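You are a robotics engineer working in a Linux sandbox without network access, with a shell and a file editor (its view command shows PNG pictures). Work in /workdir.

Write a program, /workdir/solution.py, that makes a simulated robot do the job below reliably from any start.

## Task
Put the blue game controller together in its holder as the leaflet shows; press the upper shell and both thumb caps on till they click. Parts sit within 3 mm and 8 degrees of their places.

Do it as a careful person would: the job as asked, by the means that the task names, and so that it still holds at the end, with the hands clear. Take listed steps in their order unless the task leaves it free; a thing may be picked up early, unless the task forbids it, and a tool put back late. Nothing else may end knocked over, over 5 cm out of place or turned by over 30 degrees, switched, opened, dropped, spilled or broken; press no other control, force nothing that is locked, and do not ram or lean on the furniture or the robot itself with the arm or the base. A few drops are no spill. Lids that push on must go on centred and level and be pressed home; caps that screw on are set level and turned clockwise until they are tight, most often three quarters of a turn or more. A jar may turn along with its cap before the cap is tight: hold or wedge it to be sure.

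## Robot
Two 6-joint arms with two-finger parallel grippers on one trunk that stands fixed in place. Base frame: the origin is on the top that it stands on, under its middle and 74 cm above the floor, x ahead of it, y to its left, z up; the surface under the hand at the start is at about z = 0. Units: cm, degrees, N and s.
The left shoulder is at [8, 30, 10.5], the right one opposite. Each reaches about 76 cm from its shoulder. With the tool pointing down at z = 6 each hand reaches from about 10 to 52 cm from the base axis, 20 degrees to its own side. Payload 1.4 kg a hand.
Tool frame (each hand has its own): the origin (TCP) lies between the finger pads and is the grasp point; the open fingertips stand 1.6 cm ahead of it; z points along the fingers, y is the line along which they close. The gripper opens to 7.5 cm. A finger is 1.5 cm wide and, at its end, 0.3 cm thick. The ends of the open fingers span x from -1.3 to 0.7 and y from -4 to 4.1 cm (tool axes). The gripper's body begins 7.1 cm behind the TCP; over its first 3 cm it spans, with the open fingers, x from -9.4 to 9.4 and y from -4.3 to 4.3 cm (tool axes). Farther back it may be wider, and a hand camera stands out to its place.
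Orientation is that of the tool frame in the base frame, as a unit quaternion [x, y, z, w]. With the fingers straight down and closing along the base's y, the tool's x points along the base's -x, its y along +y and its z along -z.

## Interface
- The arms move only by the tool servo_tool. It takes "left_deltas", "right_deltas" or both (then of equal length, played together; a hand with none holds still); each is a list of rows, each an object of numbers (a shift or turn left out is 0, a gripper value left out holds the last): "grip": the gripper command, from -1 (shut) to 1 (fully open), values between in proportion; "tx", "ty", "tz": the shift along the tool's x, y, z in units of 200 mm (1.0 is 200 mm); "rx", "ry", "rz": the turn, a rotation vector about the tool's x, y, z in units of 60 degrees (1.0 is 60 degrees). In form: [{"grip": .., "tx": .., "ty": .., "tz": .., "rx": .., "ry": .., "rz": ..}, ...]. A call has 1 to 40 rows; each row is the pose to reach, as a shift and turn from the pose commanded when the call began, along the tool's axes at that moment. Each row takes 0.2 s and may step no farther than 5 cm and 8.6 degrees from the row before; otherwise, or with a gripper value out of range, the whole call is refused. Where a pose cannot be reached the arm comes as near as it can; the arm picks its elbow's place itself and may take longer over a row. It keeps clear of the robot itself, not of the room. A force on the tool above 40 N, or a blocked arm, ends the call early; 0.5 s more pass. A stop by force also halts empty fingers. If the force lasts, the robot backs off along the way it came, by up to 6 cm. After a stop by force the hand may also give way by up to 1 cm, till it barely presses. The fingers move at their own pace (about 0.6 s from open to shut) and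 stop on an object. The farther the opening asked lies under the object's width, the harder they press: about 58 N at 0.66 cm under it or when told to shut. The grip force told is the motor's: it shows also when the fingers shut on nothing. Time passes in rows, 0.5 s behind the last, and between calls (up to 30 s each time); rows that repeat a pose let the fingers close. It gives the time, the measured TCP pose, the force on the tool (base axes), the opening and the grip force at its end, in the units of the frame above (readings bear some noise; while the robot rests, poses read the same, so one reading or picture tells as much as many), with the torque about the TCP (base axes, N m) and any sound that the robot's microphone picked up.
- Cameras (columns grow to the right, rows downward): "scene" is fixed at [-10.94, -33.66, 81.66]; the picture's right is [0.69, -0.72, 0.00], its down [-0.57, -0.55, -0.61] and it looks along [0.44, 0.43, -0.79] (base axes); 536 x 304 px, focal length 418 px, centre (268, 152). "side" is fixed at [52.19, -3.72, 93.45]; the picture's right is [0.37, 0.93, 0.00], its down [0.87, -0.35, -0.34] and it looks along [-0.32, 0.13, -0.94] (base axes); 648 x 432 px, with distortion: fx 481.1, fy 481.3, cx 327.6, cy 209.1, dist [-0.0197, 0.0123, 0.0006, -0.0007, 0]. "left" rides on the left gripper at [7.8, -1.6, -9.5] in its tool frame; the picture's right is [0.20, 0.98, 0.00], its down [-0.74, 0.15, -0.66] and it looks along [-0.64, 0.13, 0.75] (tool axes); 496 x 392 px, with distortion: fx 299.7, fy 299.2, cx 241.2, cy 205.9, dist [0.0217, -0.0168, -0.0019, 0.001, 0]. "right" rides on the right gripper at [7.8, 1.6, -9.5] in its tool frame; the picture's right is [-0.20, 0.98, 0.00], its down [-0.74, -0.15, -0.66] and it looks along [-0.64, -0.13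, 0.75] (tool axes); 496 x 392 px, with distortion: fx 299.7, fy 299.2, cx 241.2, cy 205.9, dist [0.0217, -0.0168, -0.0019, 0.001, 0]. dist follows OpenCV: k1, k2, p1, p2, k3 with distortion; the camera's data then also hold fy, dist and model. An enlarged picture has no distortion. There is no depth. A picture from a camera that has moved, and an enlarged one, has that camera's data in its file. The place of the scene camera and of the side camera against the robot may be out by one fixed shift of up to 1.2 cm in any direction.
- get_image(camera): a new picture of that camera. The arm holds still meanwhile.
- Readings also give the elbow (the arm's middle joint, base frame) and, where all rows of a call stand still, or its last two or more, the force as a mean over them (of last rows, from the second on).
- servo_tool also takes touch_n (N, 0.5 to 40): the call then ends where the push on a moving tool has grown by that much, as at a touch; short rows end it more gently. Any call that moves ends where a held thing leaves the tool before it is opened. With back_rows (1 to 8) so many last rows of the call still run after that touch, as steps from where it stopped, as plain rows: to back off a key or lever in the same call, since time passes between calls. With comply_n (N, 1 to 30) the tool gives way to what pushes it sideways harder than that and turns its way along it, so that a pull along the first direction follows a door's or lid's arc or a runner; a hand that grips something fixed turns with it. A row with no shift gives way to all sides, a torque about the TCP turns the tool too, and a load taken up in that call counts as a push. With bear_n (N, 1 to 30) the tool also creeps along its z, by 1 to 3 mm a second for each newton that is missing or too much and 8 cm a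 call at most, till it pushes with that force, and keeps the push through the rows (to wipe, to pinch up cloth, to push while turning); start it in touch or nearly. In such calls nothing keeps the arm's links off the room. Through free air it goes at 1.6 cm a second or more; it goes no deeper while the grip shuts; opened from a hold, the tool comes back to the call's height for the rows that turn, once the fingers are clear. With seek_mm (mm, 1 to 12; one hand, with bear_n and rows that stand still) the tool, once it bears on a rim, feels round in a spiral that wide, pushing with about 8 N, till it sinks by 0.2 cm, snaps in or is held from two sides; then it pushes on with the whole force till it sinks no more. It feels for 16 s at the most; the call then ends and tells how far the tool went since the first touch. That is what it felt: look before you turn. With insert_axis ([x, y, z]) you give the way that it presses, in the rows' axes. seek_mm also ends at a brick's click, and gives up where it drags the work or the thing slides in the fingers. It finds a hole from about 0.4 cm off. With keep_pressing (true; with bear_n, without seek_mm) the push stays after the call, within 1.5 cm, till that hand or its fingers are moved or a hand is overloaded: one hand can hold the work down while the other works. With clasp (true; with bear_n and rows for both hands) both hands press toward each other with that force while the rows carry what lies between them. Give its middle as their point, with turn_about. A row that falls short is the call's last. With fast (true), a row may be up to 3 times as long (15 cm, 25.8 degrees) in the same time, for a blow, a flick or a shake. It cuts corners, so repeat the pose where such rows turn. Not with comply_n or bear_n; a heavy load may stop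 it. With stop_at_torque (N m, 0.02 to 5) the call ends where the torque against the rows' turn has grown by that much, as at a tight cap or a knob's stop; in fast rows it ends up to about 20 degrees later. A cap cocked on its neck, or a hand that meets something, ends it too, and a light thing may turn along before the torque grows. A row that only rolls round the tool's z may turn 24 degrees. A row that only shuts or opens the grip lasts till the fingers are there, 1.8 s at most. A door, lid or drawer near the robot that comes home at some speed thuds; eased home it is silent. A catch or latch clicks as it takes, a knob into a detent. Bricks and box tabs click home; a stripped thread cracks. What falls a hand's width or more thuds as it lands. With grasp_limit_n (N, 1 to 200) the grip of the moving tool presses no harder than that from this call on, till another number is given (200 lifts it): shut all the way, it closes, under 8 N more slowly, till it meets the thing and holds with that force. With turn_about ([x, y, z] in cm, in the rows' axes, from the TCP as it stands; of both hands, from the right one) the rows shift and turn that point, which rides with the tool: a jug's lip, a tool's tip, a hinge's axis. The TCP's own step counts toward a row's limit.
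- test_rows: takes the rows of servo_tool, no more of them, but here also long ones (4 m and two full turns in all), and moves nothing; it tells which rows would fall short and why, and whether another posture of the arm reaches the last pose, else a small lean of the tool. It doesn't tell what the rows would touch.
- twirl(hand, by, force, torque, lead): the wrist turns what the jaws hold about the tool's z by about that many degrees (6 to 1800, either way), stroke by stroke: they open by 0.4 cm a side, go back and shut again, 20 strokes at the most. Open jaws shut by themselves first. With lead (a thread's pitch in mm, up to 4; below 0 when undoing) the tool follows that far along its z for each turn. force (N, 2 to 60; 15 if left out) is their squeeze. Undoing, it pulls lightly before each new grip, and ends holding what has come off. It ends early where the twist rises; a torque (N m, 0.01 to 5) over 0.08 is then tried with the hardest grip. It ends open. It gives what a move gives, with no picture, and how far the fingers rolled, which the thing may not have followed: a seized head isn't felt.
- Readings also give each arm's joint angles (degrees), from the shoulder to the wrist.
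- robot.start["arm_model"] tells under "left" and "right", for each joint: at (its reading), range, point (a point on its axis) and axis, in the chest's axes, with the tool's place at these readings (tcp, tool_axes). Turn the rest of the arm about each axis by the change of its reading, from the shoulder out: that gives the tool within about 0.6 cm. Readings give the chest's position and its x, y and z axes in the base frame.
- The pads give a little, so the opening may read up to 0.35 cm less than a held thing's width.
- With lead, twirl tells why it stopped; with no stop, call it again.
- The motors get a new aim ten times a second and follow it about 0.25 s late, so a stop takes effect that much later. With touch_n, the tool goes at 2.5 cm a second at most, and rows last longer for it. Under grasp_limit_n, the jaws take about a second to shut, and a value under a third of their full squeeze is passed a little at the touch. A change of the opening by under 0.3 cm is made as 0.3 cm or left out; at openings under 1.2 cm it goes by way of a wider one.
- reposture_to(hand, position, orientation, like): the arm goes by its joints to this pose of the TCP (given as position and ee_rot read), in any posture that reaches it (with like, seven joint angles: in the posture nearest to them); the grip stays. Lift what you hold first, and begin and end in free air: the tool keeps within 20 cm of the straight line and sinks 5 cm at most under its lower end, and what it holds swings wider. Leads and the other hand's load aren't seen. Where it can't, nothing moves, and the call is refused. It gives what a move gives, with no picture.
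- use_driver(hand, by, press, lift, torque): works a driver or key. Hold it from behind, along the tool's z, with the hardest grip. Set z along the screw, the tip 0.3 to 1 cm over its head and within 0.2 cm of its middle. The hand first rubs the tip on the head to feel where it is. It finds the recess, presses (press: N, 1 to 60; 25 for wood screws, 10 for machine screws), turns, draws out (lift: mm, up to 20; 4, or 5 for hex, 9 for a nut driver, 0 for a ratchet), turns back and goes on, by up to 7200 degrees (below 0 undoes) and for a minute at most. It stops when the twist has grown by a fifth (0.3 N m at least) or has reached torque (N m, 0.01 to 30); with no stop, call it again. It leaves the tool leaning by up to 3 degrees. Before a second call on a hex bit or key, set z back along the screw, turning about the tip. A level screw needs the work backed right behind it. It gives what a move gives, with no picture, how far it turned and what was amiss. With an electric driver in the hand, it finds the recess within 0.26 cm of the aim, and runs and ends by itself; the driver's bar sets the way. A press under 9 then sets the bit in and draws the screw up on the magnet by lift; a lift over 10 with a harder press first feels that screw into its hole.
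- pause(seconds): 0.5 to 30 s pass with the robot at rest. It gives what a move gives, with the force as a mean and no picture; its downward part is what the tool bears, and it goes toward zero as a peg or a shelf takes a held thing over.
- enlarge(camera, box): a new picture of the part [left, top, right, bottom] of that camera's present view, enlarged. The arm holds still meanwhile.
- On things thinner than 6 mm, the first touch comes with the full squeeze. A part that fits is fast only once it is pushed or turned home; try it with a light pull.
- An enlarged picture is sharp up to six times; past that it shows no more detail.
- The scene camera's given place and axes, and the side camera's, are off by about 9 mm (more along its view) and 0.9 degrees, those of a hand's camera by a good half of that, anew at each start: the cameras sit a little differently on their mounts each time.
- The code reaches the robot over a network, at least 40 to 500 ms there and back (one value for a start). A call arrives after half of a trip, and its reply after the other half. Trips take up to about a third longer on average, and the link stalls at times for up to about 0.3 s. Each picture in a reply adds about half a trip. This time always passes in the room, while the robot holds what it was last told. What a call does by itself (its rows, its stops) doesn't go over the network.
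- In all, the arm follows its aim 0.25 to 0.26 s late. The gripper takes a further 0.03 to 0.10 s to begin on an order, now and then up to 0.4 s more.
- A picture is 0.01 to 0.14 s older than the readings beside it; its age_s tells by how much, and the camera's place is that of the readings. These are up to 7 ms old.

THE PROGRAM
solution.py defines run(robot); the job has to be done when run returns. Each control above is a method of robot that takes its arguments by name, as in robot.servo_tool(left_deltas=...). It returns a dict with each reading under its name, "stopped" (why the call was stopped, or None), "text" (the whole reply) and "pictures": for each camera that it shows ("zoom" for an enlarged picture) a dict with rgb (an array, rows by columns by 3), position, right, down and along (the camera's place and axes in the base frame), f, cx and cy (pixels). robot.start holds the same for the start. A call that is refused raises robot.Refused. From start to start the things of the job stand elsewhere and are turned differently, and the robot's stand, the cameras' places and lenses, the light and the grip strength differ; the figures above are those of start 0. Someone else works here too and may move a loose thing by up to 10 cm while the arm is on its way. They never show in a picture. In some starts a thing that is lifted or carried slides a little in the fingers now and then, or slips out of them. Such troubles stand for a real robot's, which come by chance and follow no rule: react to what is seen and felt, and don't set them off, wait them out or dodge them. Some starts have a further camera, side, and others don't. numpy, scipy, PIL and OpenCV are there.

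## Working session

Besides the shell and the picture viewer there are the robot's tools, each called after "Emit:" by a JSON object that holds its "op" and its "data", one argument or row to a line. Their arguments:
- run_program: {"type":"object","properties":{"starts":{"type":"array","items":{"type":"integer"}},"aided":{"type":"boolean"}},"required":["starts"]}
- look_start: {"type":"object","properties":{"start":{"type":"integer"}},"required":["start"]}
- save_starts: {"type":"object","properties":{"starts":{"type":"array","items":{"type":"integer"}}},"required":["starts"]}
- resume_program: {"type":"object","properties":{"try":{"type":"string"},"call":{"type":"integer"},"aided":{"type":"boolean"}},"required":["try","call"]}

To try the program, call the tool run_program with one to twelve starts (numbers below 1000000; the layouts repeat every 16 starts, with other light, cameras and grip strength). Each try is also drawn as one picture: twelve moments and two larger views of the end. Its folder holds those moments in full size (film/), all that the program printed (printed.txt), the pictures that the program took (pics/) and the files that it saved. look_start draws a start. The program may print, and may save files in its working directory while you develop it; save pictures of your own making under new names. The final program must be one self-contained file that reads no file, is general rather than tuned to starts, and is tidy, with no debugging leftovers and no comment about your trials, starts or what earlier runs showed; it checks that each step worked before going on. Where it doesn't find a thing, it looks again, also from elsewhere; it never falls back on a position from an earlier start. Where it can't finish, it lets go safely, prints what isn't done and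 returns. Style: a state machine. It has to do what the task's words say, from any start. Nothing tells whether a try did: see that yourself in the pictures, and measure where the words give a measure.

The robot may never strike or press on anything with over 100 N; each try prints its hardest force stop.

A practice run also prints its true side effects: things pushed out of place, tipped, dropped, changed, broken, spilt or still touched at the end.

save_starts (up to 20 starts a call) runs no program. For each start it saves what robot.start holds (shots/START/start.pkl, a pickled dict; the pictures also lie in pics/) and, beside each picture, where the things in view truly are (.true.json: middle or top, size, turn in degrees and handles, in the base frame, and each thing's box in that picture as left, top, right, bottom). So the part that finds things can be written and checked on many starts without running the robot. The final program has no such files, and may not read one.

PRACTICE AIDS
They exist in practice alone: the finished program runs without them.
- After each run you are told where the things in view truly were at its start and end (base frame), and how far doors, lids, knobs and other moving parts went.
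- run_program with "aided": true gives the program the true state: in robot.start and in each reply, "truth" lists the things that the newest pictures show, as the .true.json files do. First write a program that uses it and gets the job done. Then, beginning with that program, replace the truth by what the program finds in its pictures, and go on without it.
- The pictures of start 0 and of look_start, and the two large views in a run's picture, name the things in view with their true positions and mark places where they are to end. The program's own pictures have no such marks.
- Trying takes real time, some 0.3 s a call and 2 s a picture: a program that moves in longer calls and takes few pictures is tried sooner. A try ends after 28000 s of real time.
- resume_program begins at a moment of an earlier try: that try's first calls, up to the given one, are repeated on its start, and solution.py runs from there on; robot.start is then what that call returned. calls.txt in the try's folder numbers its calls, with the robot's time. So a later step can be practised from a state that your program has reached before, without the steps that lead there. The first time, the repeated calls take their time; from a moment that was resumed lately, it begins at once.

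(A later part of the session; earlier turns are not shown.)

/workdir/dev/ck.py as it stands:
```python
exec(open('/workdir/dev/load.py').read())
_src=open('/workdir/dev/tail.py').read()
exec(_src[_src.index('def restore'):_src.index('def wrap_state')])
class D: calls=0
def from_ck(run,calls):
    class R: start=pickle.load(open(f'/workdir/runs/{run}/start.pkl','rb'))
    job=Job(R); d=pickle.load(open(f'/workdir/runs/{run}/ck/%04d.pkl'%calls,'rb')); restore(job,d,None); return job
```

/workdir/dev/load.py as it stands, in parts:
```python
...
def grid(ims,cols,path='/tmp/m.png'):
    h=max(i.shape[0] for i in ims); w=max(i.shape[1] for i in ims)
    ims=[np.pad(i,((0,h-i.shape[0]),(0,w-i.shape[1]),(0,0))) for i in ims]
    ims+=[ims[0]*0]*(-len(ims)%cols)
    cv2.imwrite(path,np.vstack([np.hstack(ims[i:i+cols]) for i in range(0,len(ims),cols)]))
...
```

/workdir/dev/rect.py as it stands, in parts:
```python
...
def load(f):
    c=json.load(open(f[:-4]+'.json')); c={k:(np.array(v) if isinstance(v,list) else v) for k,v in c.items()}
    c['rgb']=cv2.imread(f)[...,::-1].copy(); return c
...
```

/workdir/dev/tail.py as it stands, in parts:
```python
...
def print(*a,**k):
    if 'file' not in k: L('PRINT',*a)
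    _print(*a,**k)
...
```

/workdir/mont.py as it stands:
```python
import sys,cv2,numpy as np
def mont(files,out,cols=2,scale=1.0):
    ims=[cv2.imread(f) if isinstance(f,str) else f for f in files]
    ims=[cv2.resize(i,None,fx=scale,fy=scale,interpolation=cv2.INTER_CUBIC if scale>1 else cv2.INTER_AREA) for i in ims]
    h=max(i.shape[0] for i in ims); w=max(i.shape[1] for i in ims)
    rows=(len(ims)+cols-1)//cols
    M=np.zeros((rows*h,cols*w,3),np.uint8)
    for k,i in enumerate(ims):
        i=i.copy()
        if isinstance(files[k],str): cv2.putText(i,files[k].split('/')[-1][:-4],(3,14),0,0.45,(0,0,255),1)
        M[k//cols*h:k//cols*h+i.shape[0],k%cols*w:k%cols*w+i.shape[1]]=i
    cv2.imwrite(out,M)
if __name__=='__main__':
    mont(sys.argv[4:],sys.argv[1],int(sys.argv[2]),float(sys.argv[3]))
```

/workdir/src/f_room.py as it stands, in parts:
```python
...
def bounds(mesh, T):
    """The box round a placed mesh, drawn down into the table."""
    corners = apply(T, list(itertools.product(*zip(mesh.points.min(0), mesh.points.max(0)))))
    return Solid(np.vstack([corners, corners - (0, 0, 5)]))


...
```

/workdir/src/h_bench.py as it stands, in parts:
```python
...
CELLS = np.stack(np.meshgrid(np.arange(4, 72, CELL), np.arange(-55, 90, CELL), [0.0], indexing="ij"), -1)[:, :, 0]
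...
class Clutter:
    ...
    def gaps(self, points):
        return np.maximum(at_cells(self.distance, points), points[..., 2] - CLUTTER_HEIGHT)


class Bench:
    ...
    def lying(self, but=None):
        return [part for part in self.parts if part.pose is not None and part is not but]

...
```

```bash
cd /workdir && grep -l "leant" runs/03*/log.txt; grep -h "leaflet" runs/037_start22/calls.txt | head -3; python3 - <<'E'
import pickle,glob
d=pickle.load(open('/workdir/runs/037_start22/start.pkl','rb')); print([(t['name'],t['centre'],t['yaw']) for t in d['truth'] if 'leaf' in t['name']])
E
ls runs/037_start22/pics | head -5; grep -l leaflet runs/037_start22/pics/*.json | head -3; sed -n 335,425p runs/037_start16/log.txt | sed 's/ err .*//; s/  */ /g; s/moved.*\] / /' | cut -c1-170 | grep -v "come_down\|measure assembly"
```

```text
runs/037_start16/log.txt
[]
000_left.json
000_left.png
000_right.json
000_right.png
000_scene.json
[432 590s] == grasp cross key (t 418)
[434 592s] #192 fit_held cross key score 0.63 n 440 at [ 44.27 -15.95 0.16] yaw -140.2 tilt 0.3  
[435 593s] == set_aside cross key (t 422)
[436 595s] DROP cross key at [ 34.56 -15.66 7.38] holder frame [28.28 7.66 7.38]
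[438 597s] PRINT cross key: the held thing left the tool
[438 597s] == recover cross key (t 427)
[444 600s] truth cross key [33.7, -17.5, 1.2] 153.0 101 [-0.7, 3.1] hand [ 34.63 -15.6 9.17] 0.0
[445 601s] PRINT cross key: slipped out of the fingers
[445 601s] == plan cross key (t 430)
[445 601s] == search cross key (t 430)
[448 610s] #194 locate cross key score 0.34 n 183 at [ 22.72 -25.46 1.27] yaw 82.3 tilt 100.6  right
[449 615s] #195 locate cross key score 0.38 n 114 at [ 28.8 -41.05 1.24] yaw -5.0 tilt 173.9  right
[450 626s] #196 locate cross key score 0.52 n 254 at [ 34.02 -16.49 1.28] yaw 28.6 tilt 100.8  right
[450 627s] == plan cross key (t 0)
[450 628s] move right cross key cost 14.4 (0, np.float64(2.51), [0.0, 0.0]) open 4.1 tool yaw -105 tilt 30 from [ 34.02 -16.49 1.28] tilt 101 spot (array([16.3 , -0.34]),
[450 628s] == approach cross key (t 0)
[453 639s] #198 locate cross key score 0.62 n 86 at [ 34.18 -16.42 2.02] yaw 30.7 tilt 98.6  right
[454 641s] move right cross key cost 9.3 (0, np.float64(2.51), [0.0, 0.0]) open 4.1 tool yaw -105 tilt 30 from [ 34.1 -16.45 2.02] tilt 99 spot (array([16.32, -0.32]), -1
[455 641s] truth [33.7, -17.5, 1.2] 153.0 101 [-0.7, 3.1]
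[462 646s] == grasp cross key (t 458)
[464 652s] #203 fit_held cross key score 0.47 n 320 at [ 33.92 -16.19 1.63] yaw 32.4 tilt 101.6  
[465 653s] DROP cross key at [ 32.58 -20.65 7.1 ] holder frame [33.27 5.68 7.1 ]
[467 655s] PRINT cross key: the held thing left the tool
[467 655s] == recover cross key (t 465)
[473 658s] truth cross key [32.1, -22.3, 0.9] 123.0 180 [0.0, 1.7] hand [ 32.56 -21.19 8.48] 0.0
[474 658s] PRINT cross key: slipped out of the fingers
[476 659s] == plan cross key (t 470)
[476 659s] == search cross key (t 470)
[478 665s] #205 locate cross key score 0.83 n 91 at [ 32.4 -22.13 1.9 ] yaw 176.9 tilt 179.4  right
[478 665s] == plan cross key (t 0)
[478 669s] move right cross key cost 67.7 (0, np.float64(2.51), [0.0, 0.0]) open 4.1 tool yaw 30 tilt 43 from [ 32.4 -22.13 1.9 ] tilt 179 spot (array([12.2 , 7.09]), 150
[478 669s] == approach cross key (t 0)
[479 674s] SAYS ["right hand out of reach, approached as far as the arm can: row 19 (row 19: the arm would meet the robot's body; short by 0.4 cm and 7.0 degrees)"]
[480 675s] SAYS ["right hand out of reach, approached as far as the arm can: row 1 (row 1: the arm would meet the robot's body; short by 0.4 cm and 7.0 degrees)"]
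[481 679s] #207 locate cross key score 0.70 n 158 at [ 32.61 -21.99 1.74] yaw 80.5 tilt 177.7  right
[482 683s] move right cross key cost 67.0 (0, np.float64(2.52), [0.0, 0.0]) open 4.1 tool yaw -55 tilt 30 from [ 32.49 -22.05 1.74] tilt 178 spot (array([16.51, -0.82]), 
[482 683s] truth [32.1, -22.3, 0.9] 123.0 180 [0.0, 1.7]
[482 683s] == approach cross key (t 0)
[485 689s] #209 locate cross key score 0.84 n 82 at [ 31.9 -22.2 1.88] yaw 76.7 tilt 179.7  right
[486 691s] move right cross key cost 64.7 (0, np.float64(2.51), [0.0, 0.0]) open 4.1 tool yaw -53 tilt 30 from [ 32.21 -22.14 1.88] tilt 180 spot (array([16.5 , -0.81]), 
[487 691s] truth [32.1, -22.3, 0.9] 123.0 180 [0.0, 1.7]
[496 698s] == grasp cross key (t 502)
[498 700s] #214 fit_held cross key score 0.64 n 187 at [ 32.16 -21.95 1.83] yaw 99.0 tilt 179.1  
[499 701s] == set_aside cross key (t 506)
[503 707s] #215 fit_held cross key score 0.46 n 185 at [16.51 -6.5 7.66] yaw 179.5 tilt 107.4  
[509 713s] == plan cross key (t 520)
[509 714s] move left cross key cost 17.0 (0, np.float64(2.51), [0.0, 0.0]) open 4.1 tool yaw -90 tilt 43 from [16.72 -0.16 1.5 ] tilt 107 spot (array([11.92, 7.74]), -60,
[509 714s] == approach cross key (t 520)
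[514 724s] #216 locate cross key score 0.74 n 224 at [17.41 -1.09 0.67] yaw 179.9 tilt 99.7  left
[515 726s] PRINT cross key: no way to fetch the cross key
[515 726s] == recover cross key (t 0)
[521 730s] truth cross key [16.9, -0.5, 1.2] -92.0 99 [-0.2, 2.6] hand [16.33 6.54 7.5 ] 4.08
[522 731s] SAYS ['the left forearm leant on something, up to 9 N']
[523 732s] SAYS ['the left forearm leant on something, up to 19 N']
[523 732s] == plan cross key (t 536)
[523 732s] == search cross key (t 536)
[524 732s] STOP stopped in row 2 (left hand): the arm was blocked (forearm on something outside); the commanded pose is now the measured one
[524 732s] SAYS ['the left forearm leant on something, up to 34 N', 'stopped in row 2 (left hand): the arm was blocked (forearm on something outside); the commanded pose 
[526 742s] #218 locate cross key score 0.71 n 363 at [17.02 -0.61 0.75] yaw 180.0 tilt 99.5  left
[526 742s] == plan cross key (t 0)
[526 744s] move left cross key cost 9.3 (0, np.float64(2.51), [0.0, 0.0]) open 4.1 tool yaw -91 tilt 43 from [17.02 -0.61 0.75] tilt 99 spot (array([11.83, 7.69]), -59, 2
[526 744s] == approach cross key (t 0)
[529 754s] #220 locate cross key score 0.74 n 233 at [16.98 -0.69 0.71] yaw 179.9 tilt 99.7  left
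[530 757s] PRINT cross key: no way to fetch the cross key
[530 757s] == recover cross key (t 0)
[536 761s] truth cross key [16.9, -0.5, 1.2] -92.0 99 [-0.2, 2.6] hand [17.17 6.26 7.49] 4.1
[538 763s] SAYS ['the left forearm leant on something, up to 8 N']
[538 763s] == plan cross key (t 554)
[538 763s] == search cross key (t 554)
[539 763s] SAYS ['the left forearm leant on something, up to 11 N']
[541 773s] #222 locate cross key score 0.72 n 354 at [16.98 -0.67 0.75] yaw -179.9 tilt 99.6  left
[541 773s] == plan cross key (t 0)
[541 773s] == review cross key (t 0)
[542 778s] SAYS ['the left forearm leant on something, up to 7 N']
[546 781s] #224 sight_seat assembly score 0.61 n 1208 at [26.32 12.74 -0.1 ] yaw -90.0 tilt 0.5  
[546 781s] #225 sits red motor score 0.76 n 249 at [24.54 18.53 1.09] yaw -90.0 tilt 0.3  
[546 781s] reckoned off [-0. -0.02 0.14] shift [ 0.02 -0.01 -0.04]
[551 786s] #226 sight_seat assembly score 0.59 n 947 at [27.14 12.82 0.19] yaw -90.3 tilt 0.7  
[551 786s] #227 sits yellow motor score 0.75 n 239 at [24.52 6.69 0.98] yaw -90.0 tilt 1.5  
```

View /workdir/runs/037_start22/film.png

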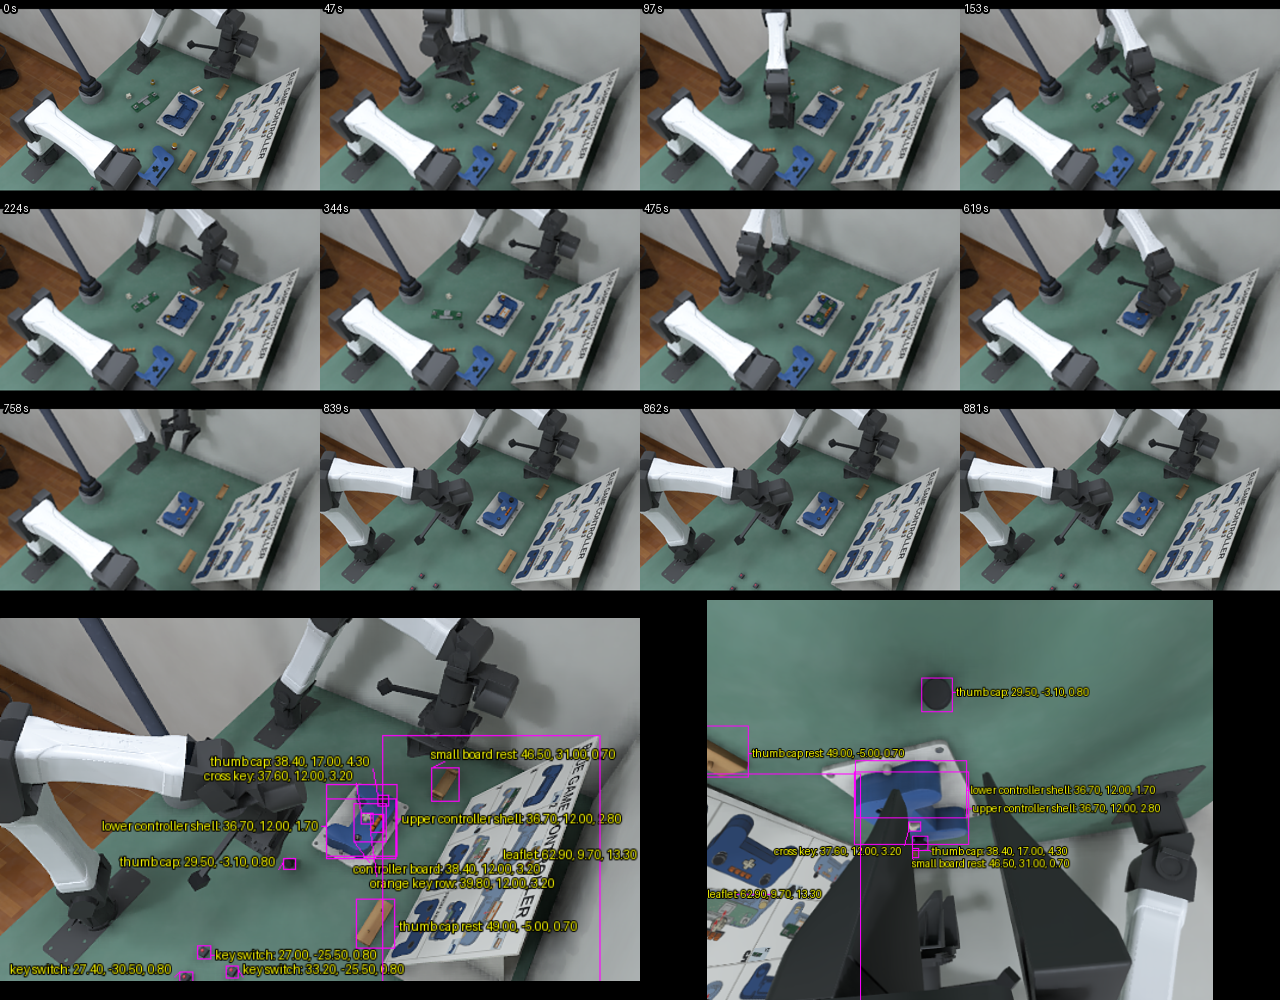

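```bash
cd /workdir && ls runs/037_start22/film; python3 - <<'E'
import cv2,glob,numpy as np
ims=[]
for r in ('037_start22','037_start29'):
    fs=sorted(glob.glob(f'/workdir/runs/{r}/film/*.png'))
    ims.append(np.hstack([cv2.resize(cv2.imread(fs[k]),(640,363)) for k in (0,11)]+[cv2.resize(cv2.absdiff(cv2.imread(fs[0]),cv2.imread(fs[11])),(640,363))]))
cv2.imwrite('/tmp/m.png',np.vstack(ims))
E
```

```text
00_0s.png
01_47s.png
02_97s.png
03_153s.png
04_224s.png
05_344s.png
06_475s.png
07_619s.png
08_758s.png
09_839s.png
10_862s.png
11_881s.png
```

View /tmp/m.png

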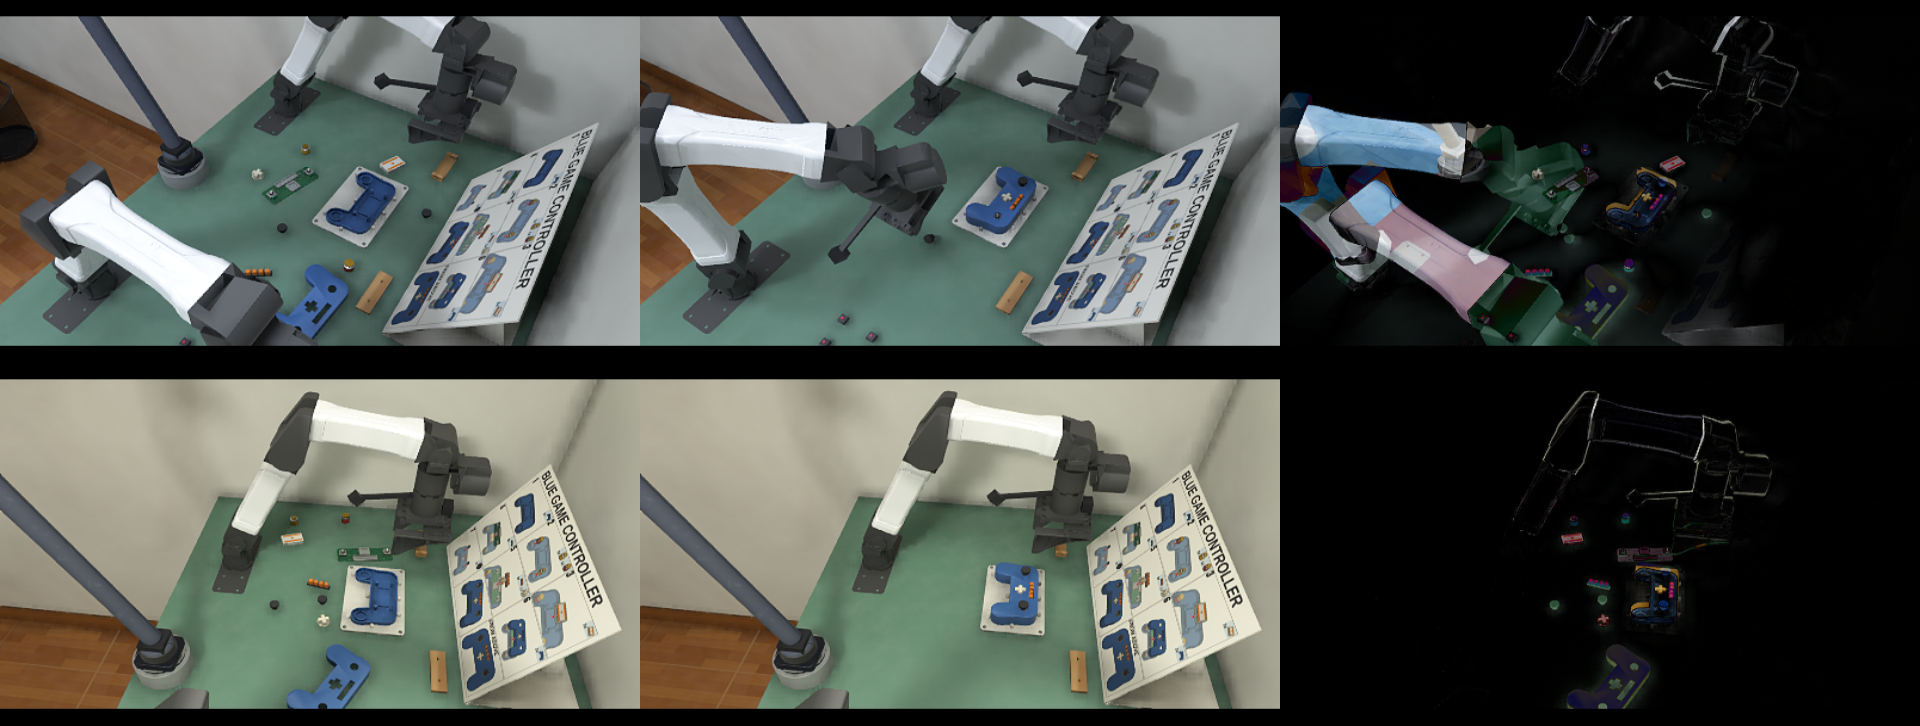

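```bash
cd /workdir && grep -n "DROP\|move \|PRINT\|found" runs/037_start22/log.txt | sed 's/  */ /g; s/np.float64//' | cut -c1-210 | head -64 | tail -56; python3 mont.py /tmp/m.png 3 1 runs/037_start22/film/0[2-7]*.png
```

```text
32:[34 113s] found battery (array([36.51, 26.01, 0. ]), 66)
33:[34 113s] found board (array([21.06, 9.33, 0. ]), 74)
34:[34 113s] found key row (array([ 29.37, -12.62, 0. ]), 35)
35:[34 113s] found cross key (array([13.79, 7.6 , 0. ]), 14)
36:[34 113s] found upper shell (array([ 40.63, -13.16, 0. ]), -94)
37:[34 113s] found left thumb cap (array([49.05, 16.84, 0. ]), 0)
38:[34 113s] found right thumb cap None
41:[34 115s] move right red motor cost 0.7 (90, 1.98, [0.0, 0.0]) open 3.6 tool yaw 45 tilt 15 from [42.46 -2.38 0. ] tilt 0 spot (array([26.5, 2.5]), 0, 0) 
44:[40 123s] move right red motor cost -1.7 (90, 1.98, [0.0, 0.0]) open 3.6 tool yaw 60 tilt 15 from [42.46 -2.59 -0. ] tilt 0 spot (array([26.5, 2.5]), 0, 0) AT
55:[64 148s] move left red motor cost 0.0 (60, 1.98, [0.0, 0.0]) open 3.6 tool yaw -60 tilt 0 from [26.48 2.5 0. ] tilt 0 spot None 
58:[70 154s] move left red motor cost -2.5 (60, 1.98, [0.0, 0.0]) open 3.6 tool yaw -60 tilt 0 from [26.17 2.7 0. ] tilt 0 spot None AT
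88:[104 193s] move left yellow motor cost 0.1 (60, 1.98, [0.0, 0.0]) open 3.6 tool yaw -15 tilt 0 from [17.95 19.58 0. ] tilt 0 spot None 
91:[107 196s] PRINT yellow motor: the yellow motor isn't where it was seen
99:[118 205s] move left yellow motor cost 0.0 (60, 1.98, [0.0, 0.0]) open 3.6 tool yaw -15 tilt 0 from [23.42 22.92 0. ] tilt 0 spot None 
102:[122 209s] move left yellow motor cost -2.5 (60, 1.98, [0.0, 0.0]) open 3.6 tool yaw -15 tilt 0 from [23.51 22.84 -0. ] tilt 0 spot None AT
111:[134 220s] DROP yellow motor at [33.49 9.61 6.81] holder frame [ 2.75 -3.11 6.81]
112:[136 222s] PRINT yellow motor: the held thing left the tool
115:[143 227s] PRINT yellow motor: slipped out of the fingers
131:[156 258s] move left yellow motor cost 65.3 (0, (2.06), [0.0, 0.0]) open 3.7 tool yaw 90 tilt 30 from [27.62 15.86 2.33] tilt 176 spot (array([26.45, 6.11]), -177, 104) 
134:[160 265s] move left yellow motor cost 0.0 (60, 1.98, [0.0, 0.0]) open 3.6 tool yaw -30 tilt 0 from [27.62 15.77 0. ] tilt 0 spot None 
138:[164 271s] move left yellow motor cost -4.0 (60, 1.98, [0.0, 0.0]) open 3.6 tool yaw -30 tilt 0 from [27.44 16.14 0. ] tilt 0 spot None AT
168:[200 317s] move left battery cost 0.1 (90, 4.8, [0.0, 0.0]) open 6.4 tool yaw -24 tilt 0 from [36.51 26.01 0. ] tilt 0 spot None 
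171:[204 323s] move left battery cost -2.3 (90, 4.8, [0.0, 0.0]) open 6.4 tool yaw -24 tilt 0 from [36.65 25.85 -0. ] tilt 0 spot None AT
180:[219 336s] DROP battery at [37.22 23.26 6.04] holder frame [-10.87 0.74 6.04]
181:[221 339s] PRINT battery: the held thing left the tool
184:[228 344s] PRINT battery: slipped out of the fingers
199:[243 362s] move left battery cost 1.0 (90, 4.8, [0.0, 0.0]) open 6.4 tool yaw -63 tilt 0 from [37.93 24.63 0. ] tilt 0 spot None 
202:[247 368s] move left battery cost -1.5 (90, 4.8, [0.0, 0.0]) open 6.4 tool yaw -63 tilt 0 from [38.13 24.52 -0. ] tilt 0 spot None AT
232:[283 408s] move right board cost 0.9 (270, 2.4, [0.0, -0.8]) open 4.0 tool yaw -16 tilt 0 from [21.06 9.33 0. ] tilt 0 spot (array([19., 0.]), -150, 0) 
235:[289 420s] move right board cost -1.7 (270, 2.4, [0.0, -0.8]) open 4.0 tool yaw -13 tilt 0 from [21.08 9.24 0. ] tilt 0 spot (array([19., 0.]), -150, 0) AT
246:[312 447s] move left board cost 0.1 (90, 2.4, [0.0, -0.8]) open 4.0 tool yaw -60 tilt 0 from [19. 0.06 0. ] tilt 0 spot None 
249:[318 457s] move left board cost -2.4 (90, 2.4, [0.0, -0.8]) open 4.0 tool yaw -62 tilt 0 from [19.04 0.3 0. ] tilt 0 spot None AT
285:[357 512s] move right key row cost 0.0 (0, 0.84, [0.0, 0.0]) open 2.4 tool yaw 35 tilt 0 from [ 29.37 -12.62 0. ] tilt 0 spot (array([19. , -2.5]), 30, 0) 
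288:[363 519s] move right key row cost -2.5 (0, 0.84, [0.0, 0.0]) open 2.4 tool yaw 37 tilt 0 from [ 29.39 -12.72 -0. ] tilt 0 spot (array([19. , -2.5]), 30, 0) AT
299:[385 541s] move left key row cost 0.1 (90, 4.39, [0.0, 0.0]) open 6.0 tool yaw -60 tilt 0 from [19.08 -2.54 0. ] tilt 0 spot None 
302:[391 549s] move left key row cost -2.4 (90, 4.39, [0.0, 0.0]) open 6.0 tool yaw -62 tilt 0 from [19.23 -2.25 -0. ] tilt 0 spot None AT
338:[435 603s] move left cross key cost 0.1 (90, 2.2, [0.0, 0.0]) open 3.8 tool yaw -76 tilt 0 from [13.79 7.6 0. ] tilt 0 spot None 
341:[439 609s] move left cross key cost -2.4 (90, 2.2, [0.0, 0.0]) open 3.8 tool yaw -75 tilt 0 from [14.03 7.9 0. ] tilt 0 spot None AT
374:[478 666s] move right upper shell cost 0.4 (180, 5.59, [0.0, 1.8]) open 7.2 tool yaw 86 tilt 0 from [ 40.63 -13.16 0. ] tilt 0 spot (array([16.41, -5. ]), -90, 0) 
377:[484 674s] move right upper shell cost -2.0 (180, 5.59, [0.0, 1.8]) open 7.2 tool yaw 89 tilt 0 from [ 40.66 -13.37 0. ] tilt 0 spot (array([21.41, -2.5 ]), -90, 0) AT
388:[507 699s] move left upper shell cost 0.5 (0, 5.59, [0.0, 1.8]) open 7.2 tool yaw -90 tilt 0 from [21.19 -2.83 0. ] tilt 0 spot None 
391:[513 706s] move left upper shell cost -2.0 (0, 5.59, [0.0, 1.8]) open 7.2 tool yaw -92 tilt 0 from [21.39 -2.6 -0. ] tilt 0 spot None AT
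436:[576 829s] move left left thumb cap cost 1.8 (60, 2.0, [0.0, 0.0]) open 3.6 tool yaw -120 tilt 0 from [49.05 16.84 0. ] tilt 0 spot None 
439:[580 835s] move left left thumb cap cost -0.6 (60, 2.0, [0.0, 0.0]) open 3.6 tool yaw -120 tilt 0 from [49.11 16.69 0. ] tilt 0 spot None AT
536:[711 1029s] PRINT right thumb cap: not found
548:[723 1059s] move right right thumb cap cost 1.0 (0, (2.01), [0.0, 0.0]) open 3.6 tool yaw 88 tilt 27 from [29.1 -1.81 1.04] tilt 69 spot (array([19.15, -0.09]), -123, 12) 
551:[729 1069s] PRINT right thumb cap: no way to fetch the right thumb cap
558:[739 1079s] PRINT right thumb cap: no way to fetch the right thumb cap
565:[747 1088s] PRINT right thumb cap: no way to fetch the right thumb cap
572:[755 1096s] PRINT right thumb cap: no way to fetch the right thumb cap
579:[763 1105s] PRINT right thumb cap: no way to fetch the right thumb cap
586:[771 1113s] PRINT right thumb cap: no way to fetch the right thumb cap
593:[779 1121s] PRINT right thumb cap: no way to fetch the right thumb cap
600:[787 1130s] PRINT right thumb cap: no way to fetch the right thumb cap
607:[795 1139s] PRINT right thumb cap: no way to fetch the right thumb cap
610:[801 1143s] PRINT not done: right thumb cap
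```

View /tmp/m.png

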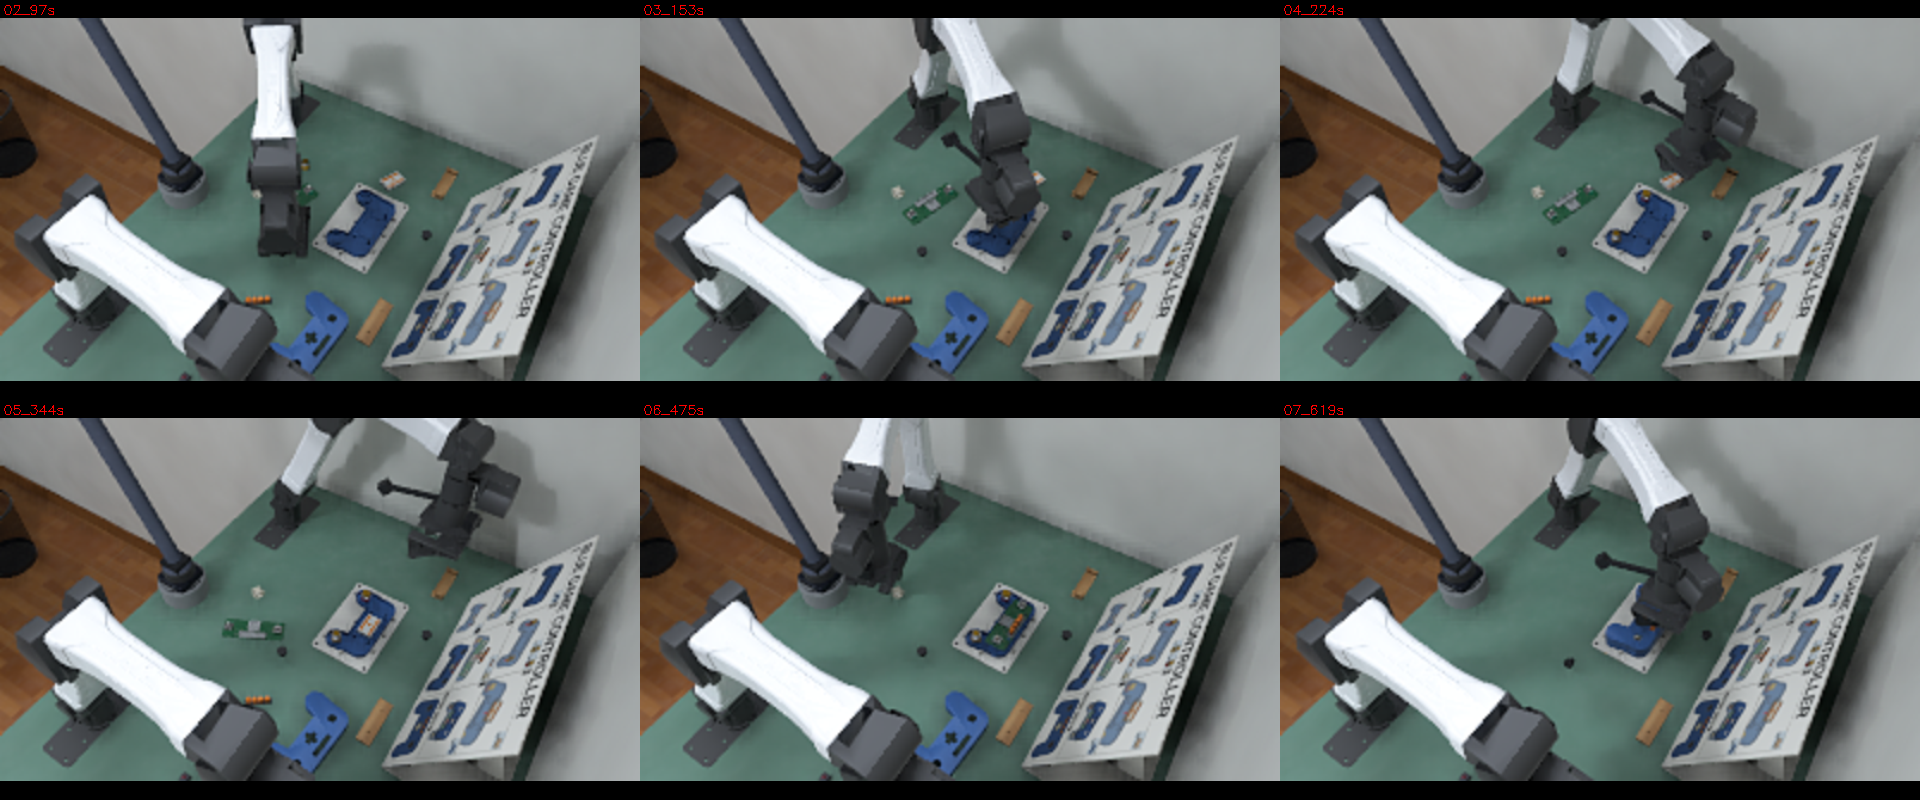

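```bash
cd /workdir && sed -n 540,560p runs/037_start22/log.txt | sed 's/  */ /g; s/moved.*\] / /' | cut -c1-170; ls runs/037_start22/ck | tr '\n' ' ' | cut -c400-; cat > /tmp/e.py <<'E'
exec(open('/workdir/dev/ck.py').read())
def chartim(b):
    im=np.zeros(b.free.shape+(3,),'u1'); im[b.table]=(60,60,60); im[b.free]=(60,140,60); im[b.taken]=(0,0,255)
    for p in b.lying(): im[bounds(p.mesh,p.pose).gaps(CELLS)<0]=(255,200,0)
    return cv2.resize(im[::-1,::-1],None,fx=3,fy=3,interpolation=cv2.INTER_NEAREST)
grid([chartim(from_ck('037_start22',k).bench) for k in (34,478,485,507)],2)
E
python3 /tmp/e.py
```

```text
[717 1032s] == search right thumb cap (t 0)
[718 1034s] #330 sight_holder assembly score 0.71 n 386 at [36.57 12.4 -0.01] yaw -89.5 tilt 0.1  
[719 1038s] #332 locate left thumb cap score 0.17 n 139 at [ 25.36 -39.69 -0.01] yaw -0.0 tilt 0.0  left
[720 1043s] #333 locate left thumb cap score 0.34 n 135 at [ 26.86 -33.89 0.24] yaw -0.4 tilt 9.9  left
[721 1047s] #334 locate left thumb cap score 0.29 n 144 at [ 26.53 -24.32 0.01] yaw 0.0 tilt 0.0  left
[722 1053s] #335 locate left thumb cap score 0.31 n 130 at [ 27.21 -29.05 0.03] yaw -0.3 tilt 15.6  left
[723 1058s] #336 locate left thumb cap score 0.61 n 126 at [29.1 -1.81 1.04] yaw -4.9 tilt 68.6  left
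[723 1058s] == plan right thumb cap (t 0)
[723 1059s] move right right thumb cap cost 1.0 (0, np.float64(2.01), [0.0, 0.0]) open 3.6 tool yaw 88 tilt 27 from [29.1 -1.81 1.04] tilt 69 spot (array([19.15, -0.09]),
[723 1059s] == approach right thumb cap (t 0)
[728 1068s] #338 locate left thumb cap score 0.82 n 127 at [29.69 -1.28 0.14] yaw 7.7 tilt 67.3  right
[729 1069s] PRINT right thumb cap: no way to fetch the right thumb cap
[729 1069s] == recover right thumb cap (t 0)
[735 1072s] truth thumb cap [38.4, 17.0, 4.3] 55.0 0 [3.4, 5.1] hand [28.7 -6.41 8.65] 3.56
[737 1074s] == plan right thumb cap (t 835)
[737 1074s] == search right thumb cap (t 835)
[739 1079s] #341 locate left thumb cap score 0.85 n 198 at [29.42 -1.53 0.09] yaw 3.5 tilt 67.7  right
[739 1079s] == plan right thumb cap (t 0)
[739 1079s] PRINT right thumb cap: no way to fetch the right thumb cap
[739 1079s] == recover right thumb cap (t 0)
[745 1083s] truth thumb cap [38.4, 17.0, 4.3] 55.0 0 [3.4, 5.1] hand [28.65 -7.81 11.54] 3.56
6.pkl 0280.pkl 0283.pkl 0290.pkl 0297.pkl 0300.pkl 0312.pkl 0319.pkl 0326.pkl 0329.pkl 0333.pkl 0350.pkl 0354.pkl 0357.pkl 0364.pkl 0372.pkl 0375.pkl 0385.pkl 0392.pkl 0402.pkl 0405.pkl 0409.pkl 0428.pkl 0432.pkl 0435.pkl 0440.pkl 0450.pkl 0453.pkl 0457.pkl 0471.pkl 0475.pkl 0478.pkl 0485.pkl 0492.pkl 0495.pkl 0507.pkl 0514.pkl 0522.pkl 0525.pkl 0529.pkl 0546.pkl 0550.pkl 0553.pkl 0573.pkl 0576.pkl 0581.pkl 0588.pkl 0591.pkl 0595.pkl 0610.pkl 0614.pkl 0617.pkl 0631.pkl 0634.pkl 0711.pkl 0717.pkl 0723.pkl 0729.pkl 0737.pkl 0739.pkl 0745.pkl 0747.pkl 0753.pkl 0755.pkl 0761.pkl 0763.pkl 0769.pkl 0771.pkl 0777.pkl 0779.pkl 0785.pkl 0787.pkl 0793.pkl 0795.pkl 
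```

View /tmp/m.png

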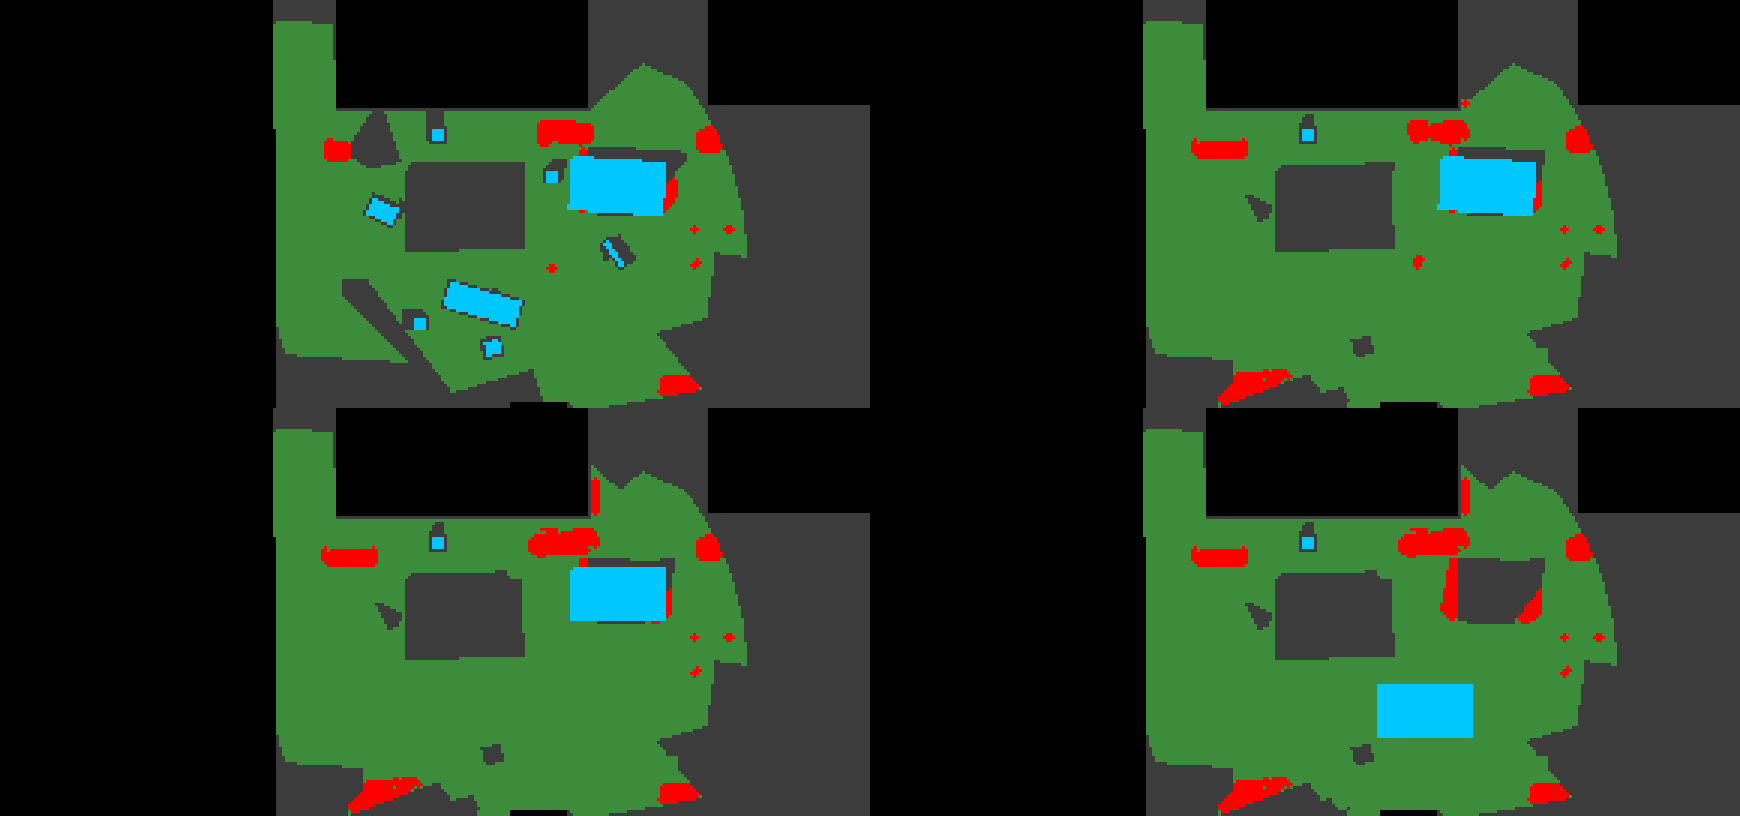

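```bash
cd /workdir && awk '/DROP right thumb/{c++} c>=1' runs/037_start17/log.txt | sed 's/  */ /g; s/moved.*\] / /; s/np.float64//' | cut -c1-170 | head -75; ls runs/037_start17/post*
```

```text
[557 842s] DROP right thumb cap at [48.16 21.6 6.23] holder frame [ 0.52 11.56 6.23]
[559 845s] PRINT right thumb cap: the held thing left the tool
[559 845s] == recover right thumb cap (t 603)
[565 849s] truth thumb cap [38.4, 27.1, 4.3] 126.0 0 [3.4, 5.1] hand [48.24 21.63 8.25] 0.0
[566 850s] PRINT right thumb cap: slipped out of the fingers
[568 851s] SAYS ['left hand out of reach, approached as far as the arm can: row 1 (row 1: joint 4 at its end (1 is at the shoulder); short by 1.6 cm and 0.0 degrees)']
[568 851s] == plan right thumb cap (t 607)
[568 851s] == search right thumb cap (t 607)
[569 852s] SAYS ['left hand out of reach, approached as far as the arm can: row 1 (row 1: joint 4 at its end (1 is at the shoulder); short by 2.0 cm and 0.0 degrees)']
[571 858s] #249 locate left thumb cap score 0.60 n 211 at [44.85 22.48 1.47] yaw -109.6 tilt 177.3  left
[571 858s] == plan right thumb cap (t 0)
[571 861s] move left right thumb cap cost 67.7 (0, (2.02), [0.0, 0.0]) open 3.6 tool yaw -0 tilt 43 from [44.85 22.48 1.47] tilt 177 spot (array([26.08, 11.82]), 58, 109)
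[571 861s] == approach right thumb cap (t 0)
[574 869s] #251 locate left thumb cap score 0.28 n 120 at [46.36 21.52 -0.53] yaw -0.0 tilt 0.0  left
[574 869s] PRINT right thumb cap: the right thumb cap isn't where it was seen
[574 869s] == recover right thumb cap (t 0)
[580 876s] truth thumb cap [38.4, 27.1, 4.3] 126.0 0 [3.4, 5.1] hand [37.98 22.54 8.49] 3.6
[582 877s] == plan right thumb cap (t 624)
[582 877s] == search right thumb cap (t 624)
[584 881s] #253 locate left thumb cap score 0.17 n 214 at [42.68 34.96 0.58] yaw -0.0 tilt 0.0  left
[585 885s] #254 locate left thumb cap score 0.25 n 205 at [44.35 28.94 -0.08] yaw 0.0 tilt 0.0  left
[586 888s] #255 sight_holder assembly score 0.80 n 117 at [36.46 22.05 0.28] yaw -90.8 tilt 0.0  
[587 894s] #257 locate left thumb cap score 0.80 n 43 at [45.36 22.73 0.84] yaw -35.9 tilt 98.1  scene
[587 894s] == plan right thumb cap (t 0)
[587 894s] == review right thumb cap (t 0)
[587 894s] == next_part right thumb cap (t 0)
[587 894s] == plan right thumb cap (t 0)
[587 896s] move left right thumb cap cost 28.2 (0, (2.01), [0.0, 0.0]) open 3.6 tool yaw 55 tilt 27 from [45.36 22.73 0.84] tilt 98 spot (array([26.22, 12.02]), 150, 41) 
[587 896s] == approach right thumb cap (t 0)
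[590 904s] #258 locate left thumb cap score 0.59 n 148 at [45.67 22.39 1.81] yaw 8.7 tilt 177.4  left
[591 909s] move left right thumb cap cost 65.5 (0, (2.03), [0.0, 0.0]) open 3.6 tool yaw 0 tilt 43 from [45.27 22.24 1.81] tilt 177 spot (array([26.13, 11.78]), 64, 107) 
[591 909s] truth [38.4, 27.1, 4.3] 126.0 0 [3.4, 5.1]
[591 909s] == approach right thumb cap (t 0)
[594 916s] #260 locate left thumb cap score 0.22 n 131 at [45.11 21.55 -0.18] yaw -0.0 tilt 0.0  left
[594 916s] PRINT right thumb cap: the right thumb cap isn't where it was seen
[594 916s] == recover right thumb cap (t 0)
[600 919s] truth thumb cap [38.4, 27.1, 4.3] 126.0 0 [3.4, 5.1] hand [38.8 22.16 8.33] 3.6
[602 921s] == plan right thumb cap (t 654)
[602 921s] == search right thumb cap (t 654)
[604 925s] #262 locate left thumb cap score 0.18 n 209 at [46.35 8.53 -0.18] yaw 0.0 tilt 0.0  left
[605 931s] #263 locate left thumb cap score 0.24 n 220 at [43.49 28.71 -0.03] yaw -0.0 tilt 0.0  left
[606 934s] #264 sight_holder assembly score 0.79 n 120 at [36.53 22.2 0.12] yaw -91.2 tilt 0.2  
[607 939s] #266 locate left thumb cap score 0.80 n 42 at [45.43 22.86 0.7 ] yaw -34.9 tilt 96.7  scene
[607 939s] == plan right thumb cap (t 0)
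[607 939s] == review right thumb cap (t 0)
[607 939s] == next_part right thumb cap (t 0)
[607 939s] == plan right thumb cap (t 0)
[607 941s] move left right thumb cap cost 26.2 (0, (2.01), [0.0, 0.0]) open 2.9 tool yaw 55 tilt 27 from [45.43 22.86 0.7 ] tilt 97 spot (array([26.23, 12.03]), 150, 40) 
[607 941s] == approach right thumb cap (t 0)
[610 948s] #267 locate left thumb cap score 0.60 n 143 at [45.29 22.38 1.78] yaw 27.2 tilt 177.5  left
[611 952s] move left right thumb cap cost 65.8 (0, (2.03), [0.0, 0.0]) open 3.6 tool yaw 0 tilt 43 from [45.11 22.29 1.78] tilt 178 spot (array([26.13, 11.78]), 63, 108) 
[611 952s] truth [38.4, 27.1, 4.3] 126.0 0 [3.4, 5.1]
[611 952s] == approach right thumb cap (t 0)
[614 957s] #269 locate left thumb cap score 0.29 n 123 at [45.44 21.38 -0.61] yaw 0.0 tilt 7.9  left
[614 957s] PRINT right thumb cap: the right thumb cap isn't where it was seen
[614 957s] == recover right thumb cap (t 0)
[620 961s] truth thumb cap [38.4, 27.1, 4.3] 126.0 0 [3.4, 5.1] hand [38.62 22.31 8.35] 3.6
[622 963s] == plan right thumb cap (t 684)
[622 963s] == search right thumb cap (t 684)
[625 968s] #271 locate left thumb cap score 0.22 n 113 at [45.86 41.66 1.12] yaw -57.3 tilt 94.6  left
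[626 973s] #272 locate left thumb cap score 0.17 n 206 at [46.55 8.3 -0.21] yaw -0.0 tilt 0.0  left
[627 978s] #273 locate left thumb cap score 0.24 n 214 at [43.64 28.65 -0.24] yaw -0.0 tilt 0.0  left
[628 980s] #274 sight_holder assembly score 0.79 n 122 at [36.53 22.21 0.12] yaw -90.6 tilt 0.0  
[629 986s] #276 locate left thumb cap score 0.81 n 41 at [45.46 22.82 0.7 ] yaw -36.0 tilt 98.8  scene
[629 986s] == plan right thumb cap (t 0)
[629 986s] == review right thumb cap (t 0)
[629 986s] == next_part right thumb cap (t 0)
[629 986s] == plan right thumb cap (t 0)
[629 986s] PRINT right thumb cap: no way to fetch the right thumb cap
[629 986s] == recover right thumb cap (t 0)
[635 991s] truth thumb cap [38.4, 27.1, 4.3] 126.0 0 [3.4, 5.1] hand [34.66 22.4 12.06] 7.5
[635 991s] == plan right thumb cap (t 0)
[635 991s] == search right thumb cap (t 0)
[637 995s] #278 locate left thumb cap score 0.22 n 125 at [45.04 40.88 1.44] yaw -56.0 tilt 91.1  left
[638 1000s] #279 locate left thumb cap score 0.18 n 179 at [45.95 8.6 0. ] yaw -0.0 tilt 0.0  left
runs/037_start17/post0346.jpg
runs/037_start17/post0565.jpg
runs/037_start17/post0580.jpg
runs/037_start17/post0600.jpg
runs/037_start17/post0620.jpg
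runs/037_start17/post0635.jpg
runs/037_start17/post0650.jpg
runs/037_start17/post0665.jpg
runs/037_start17/post0680.jpg
runs/037_start17/post0715.jpg
runs/037_start17/post0756.jpg
runs/037_start17/post0790.jpg
runs/037_start17/post0808.jpg
runs/037_start17/post0832.jpg
```

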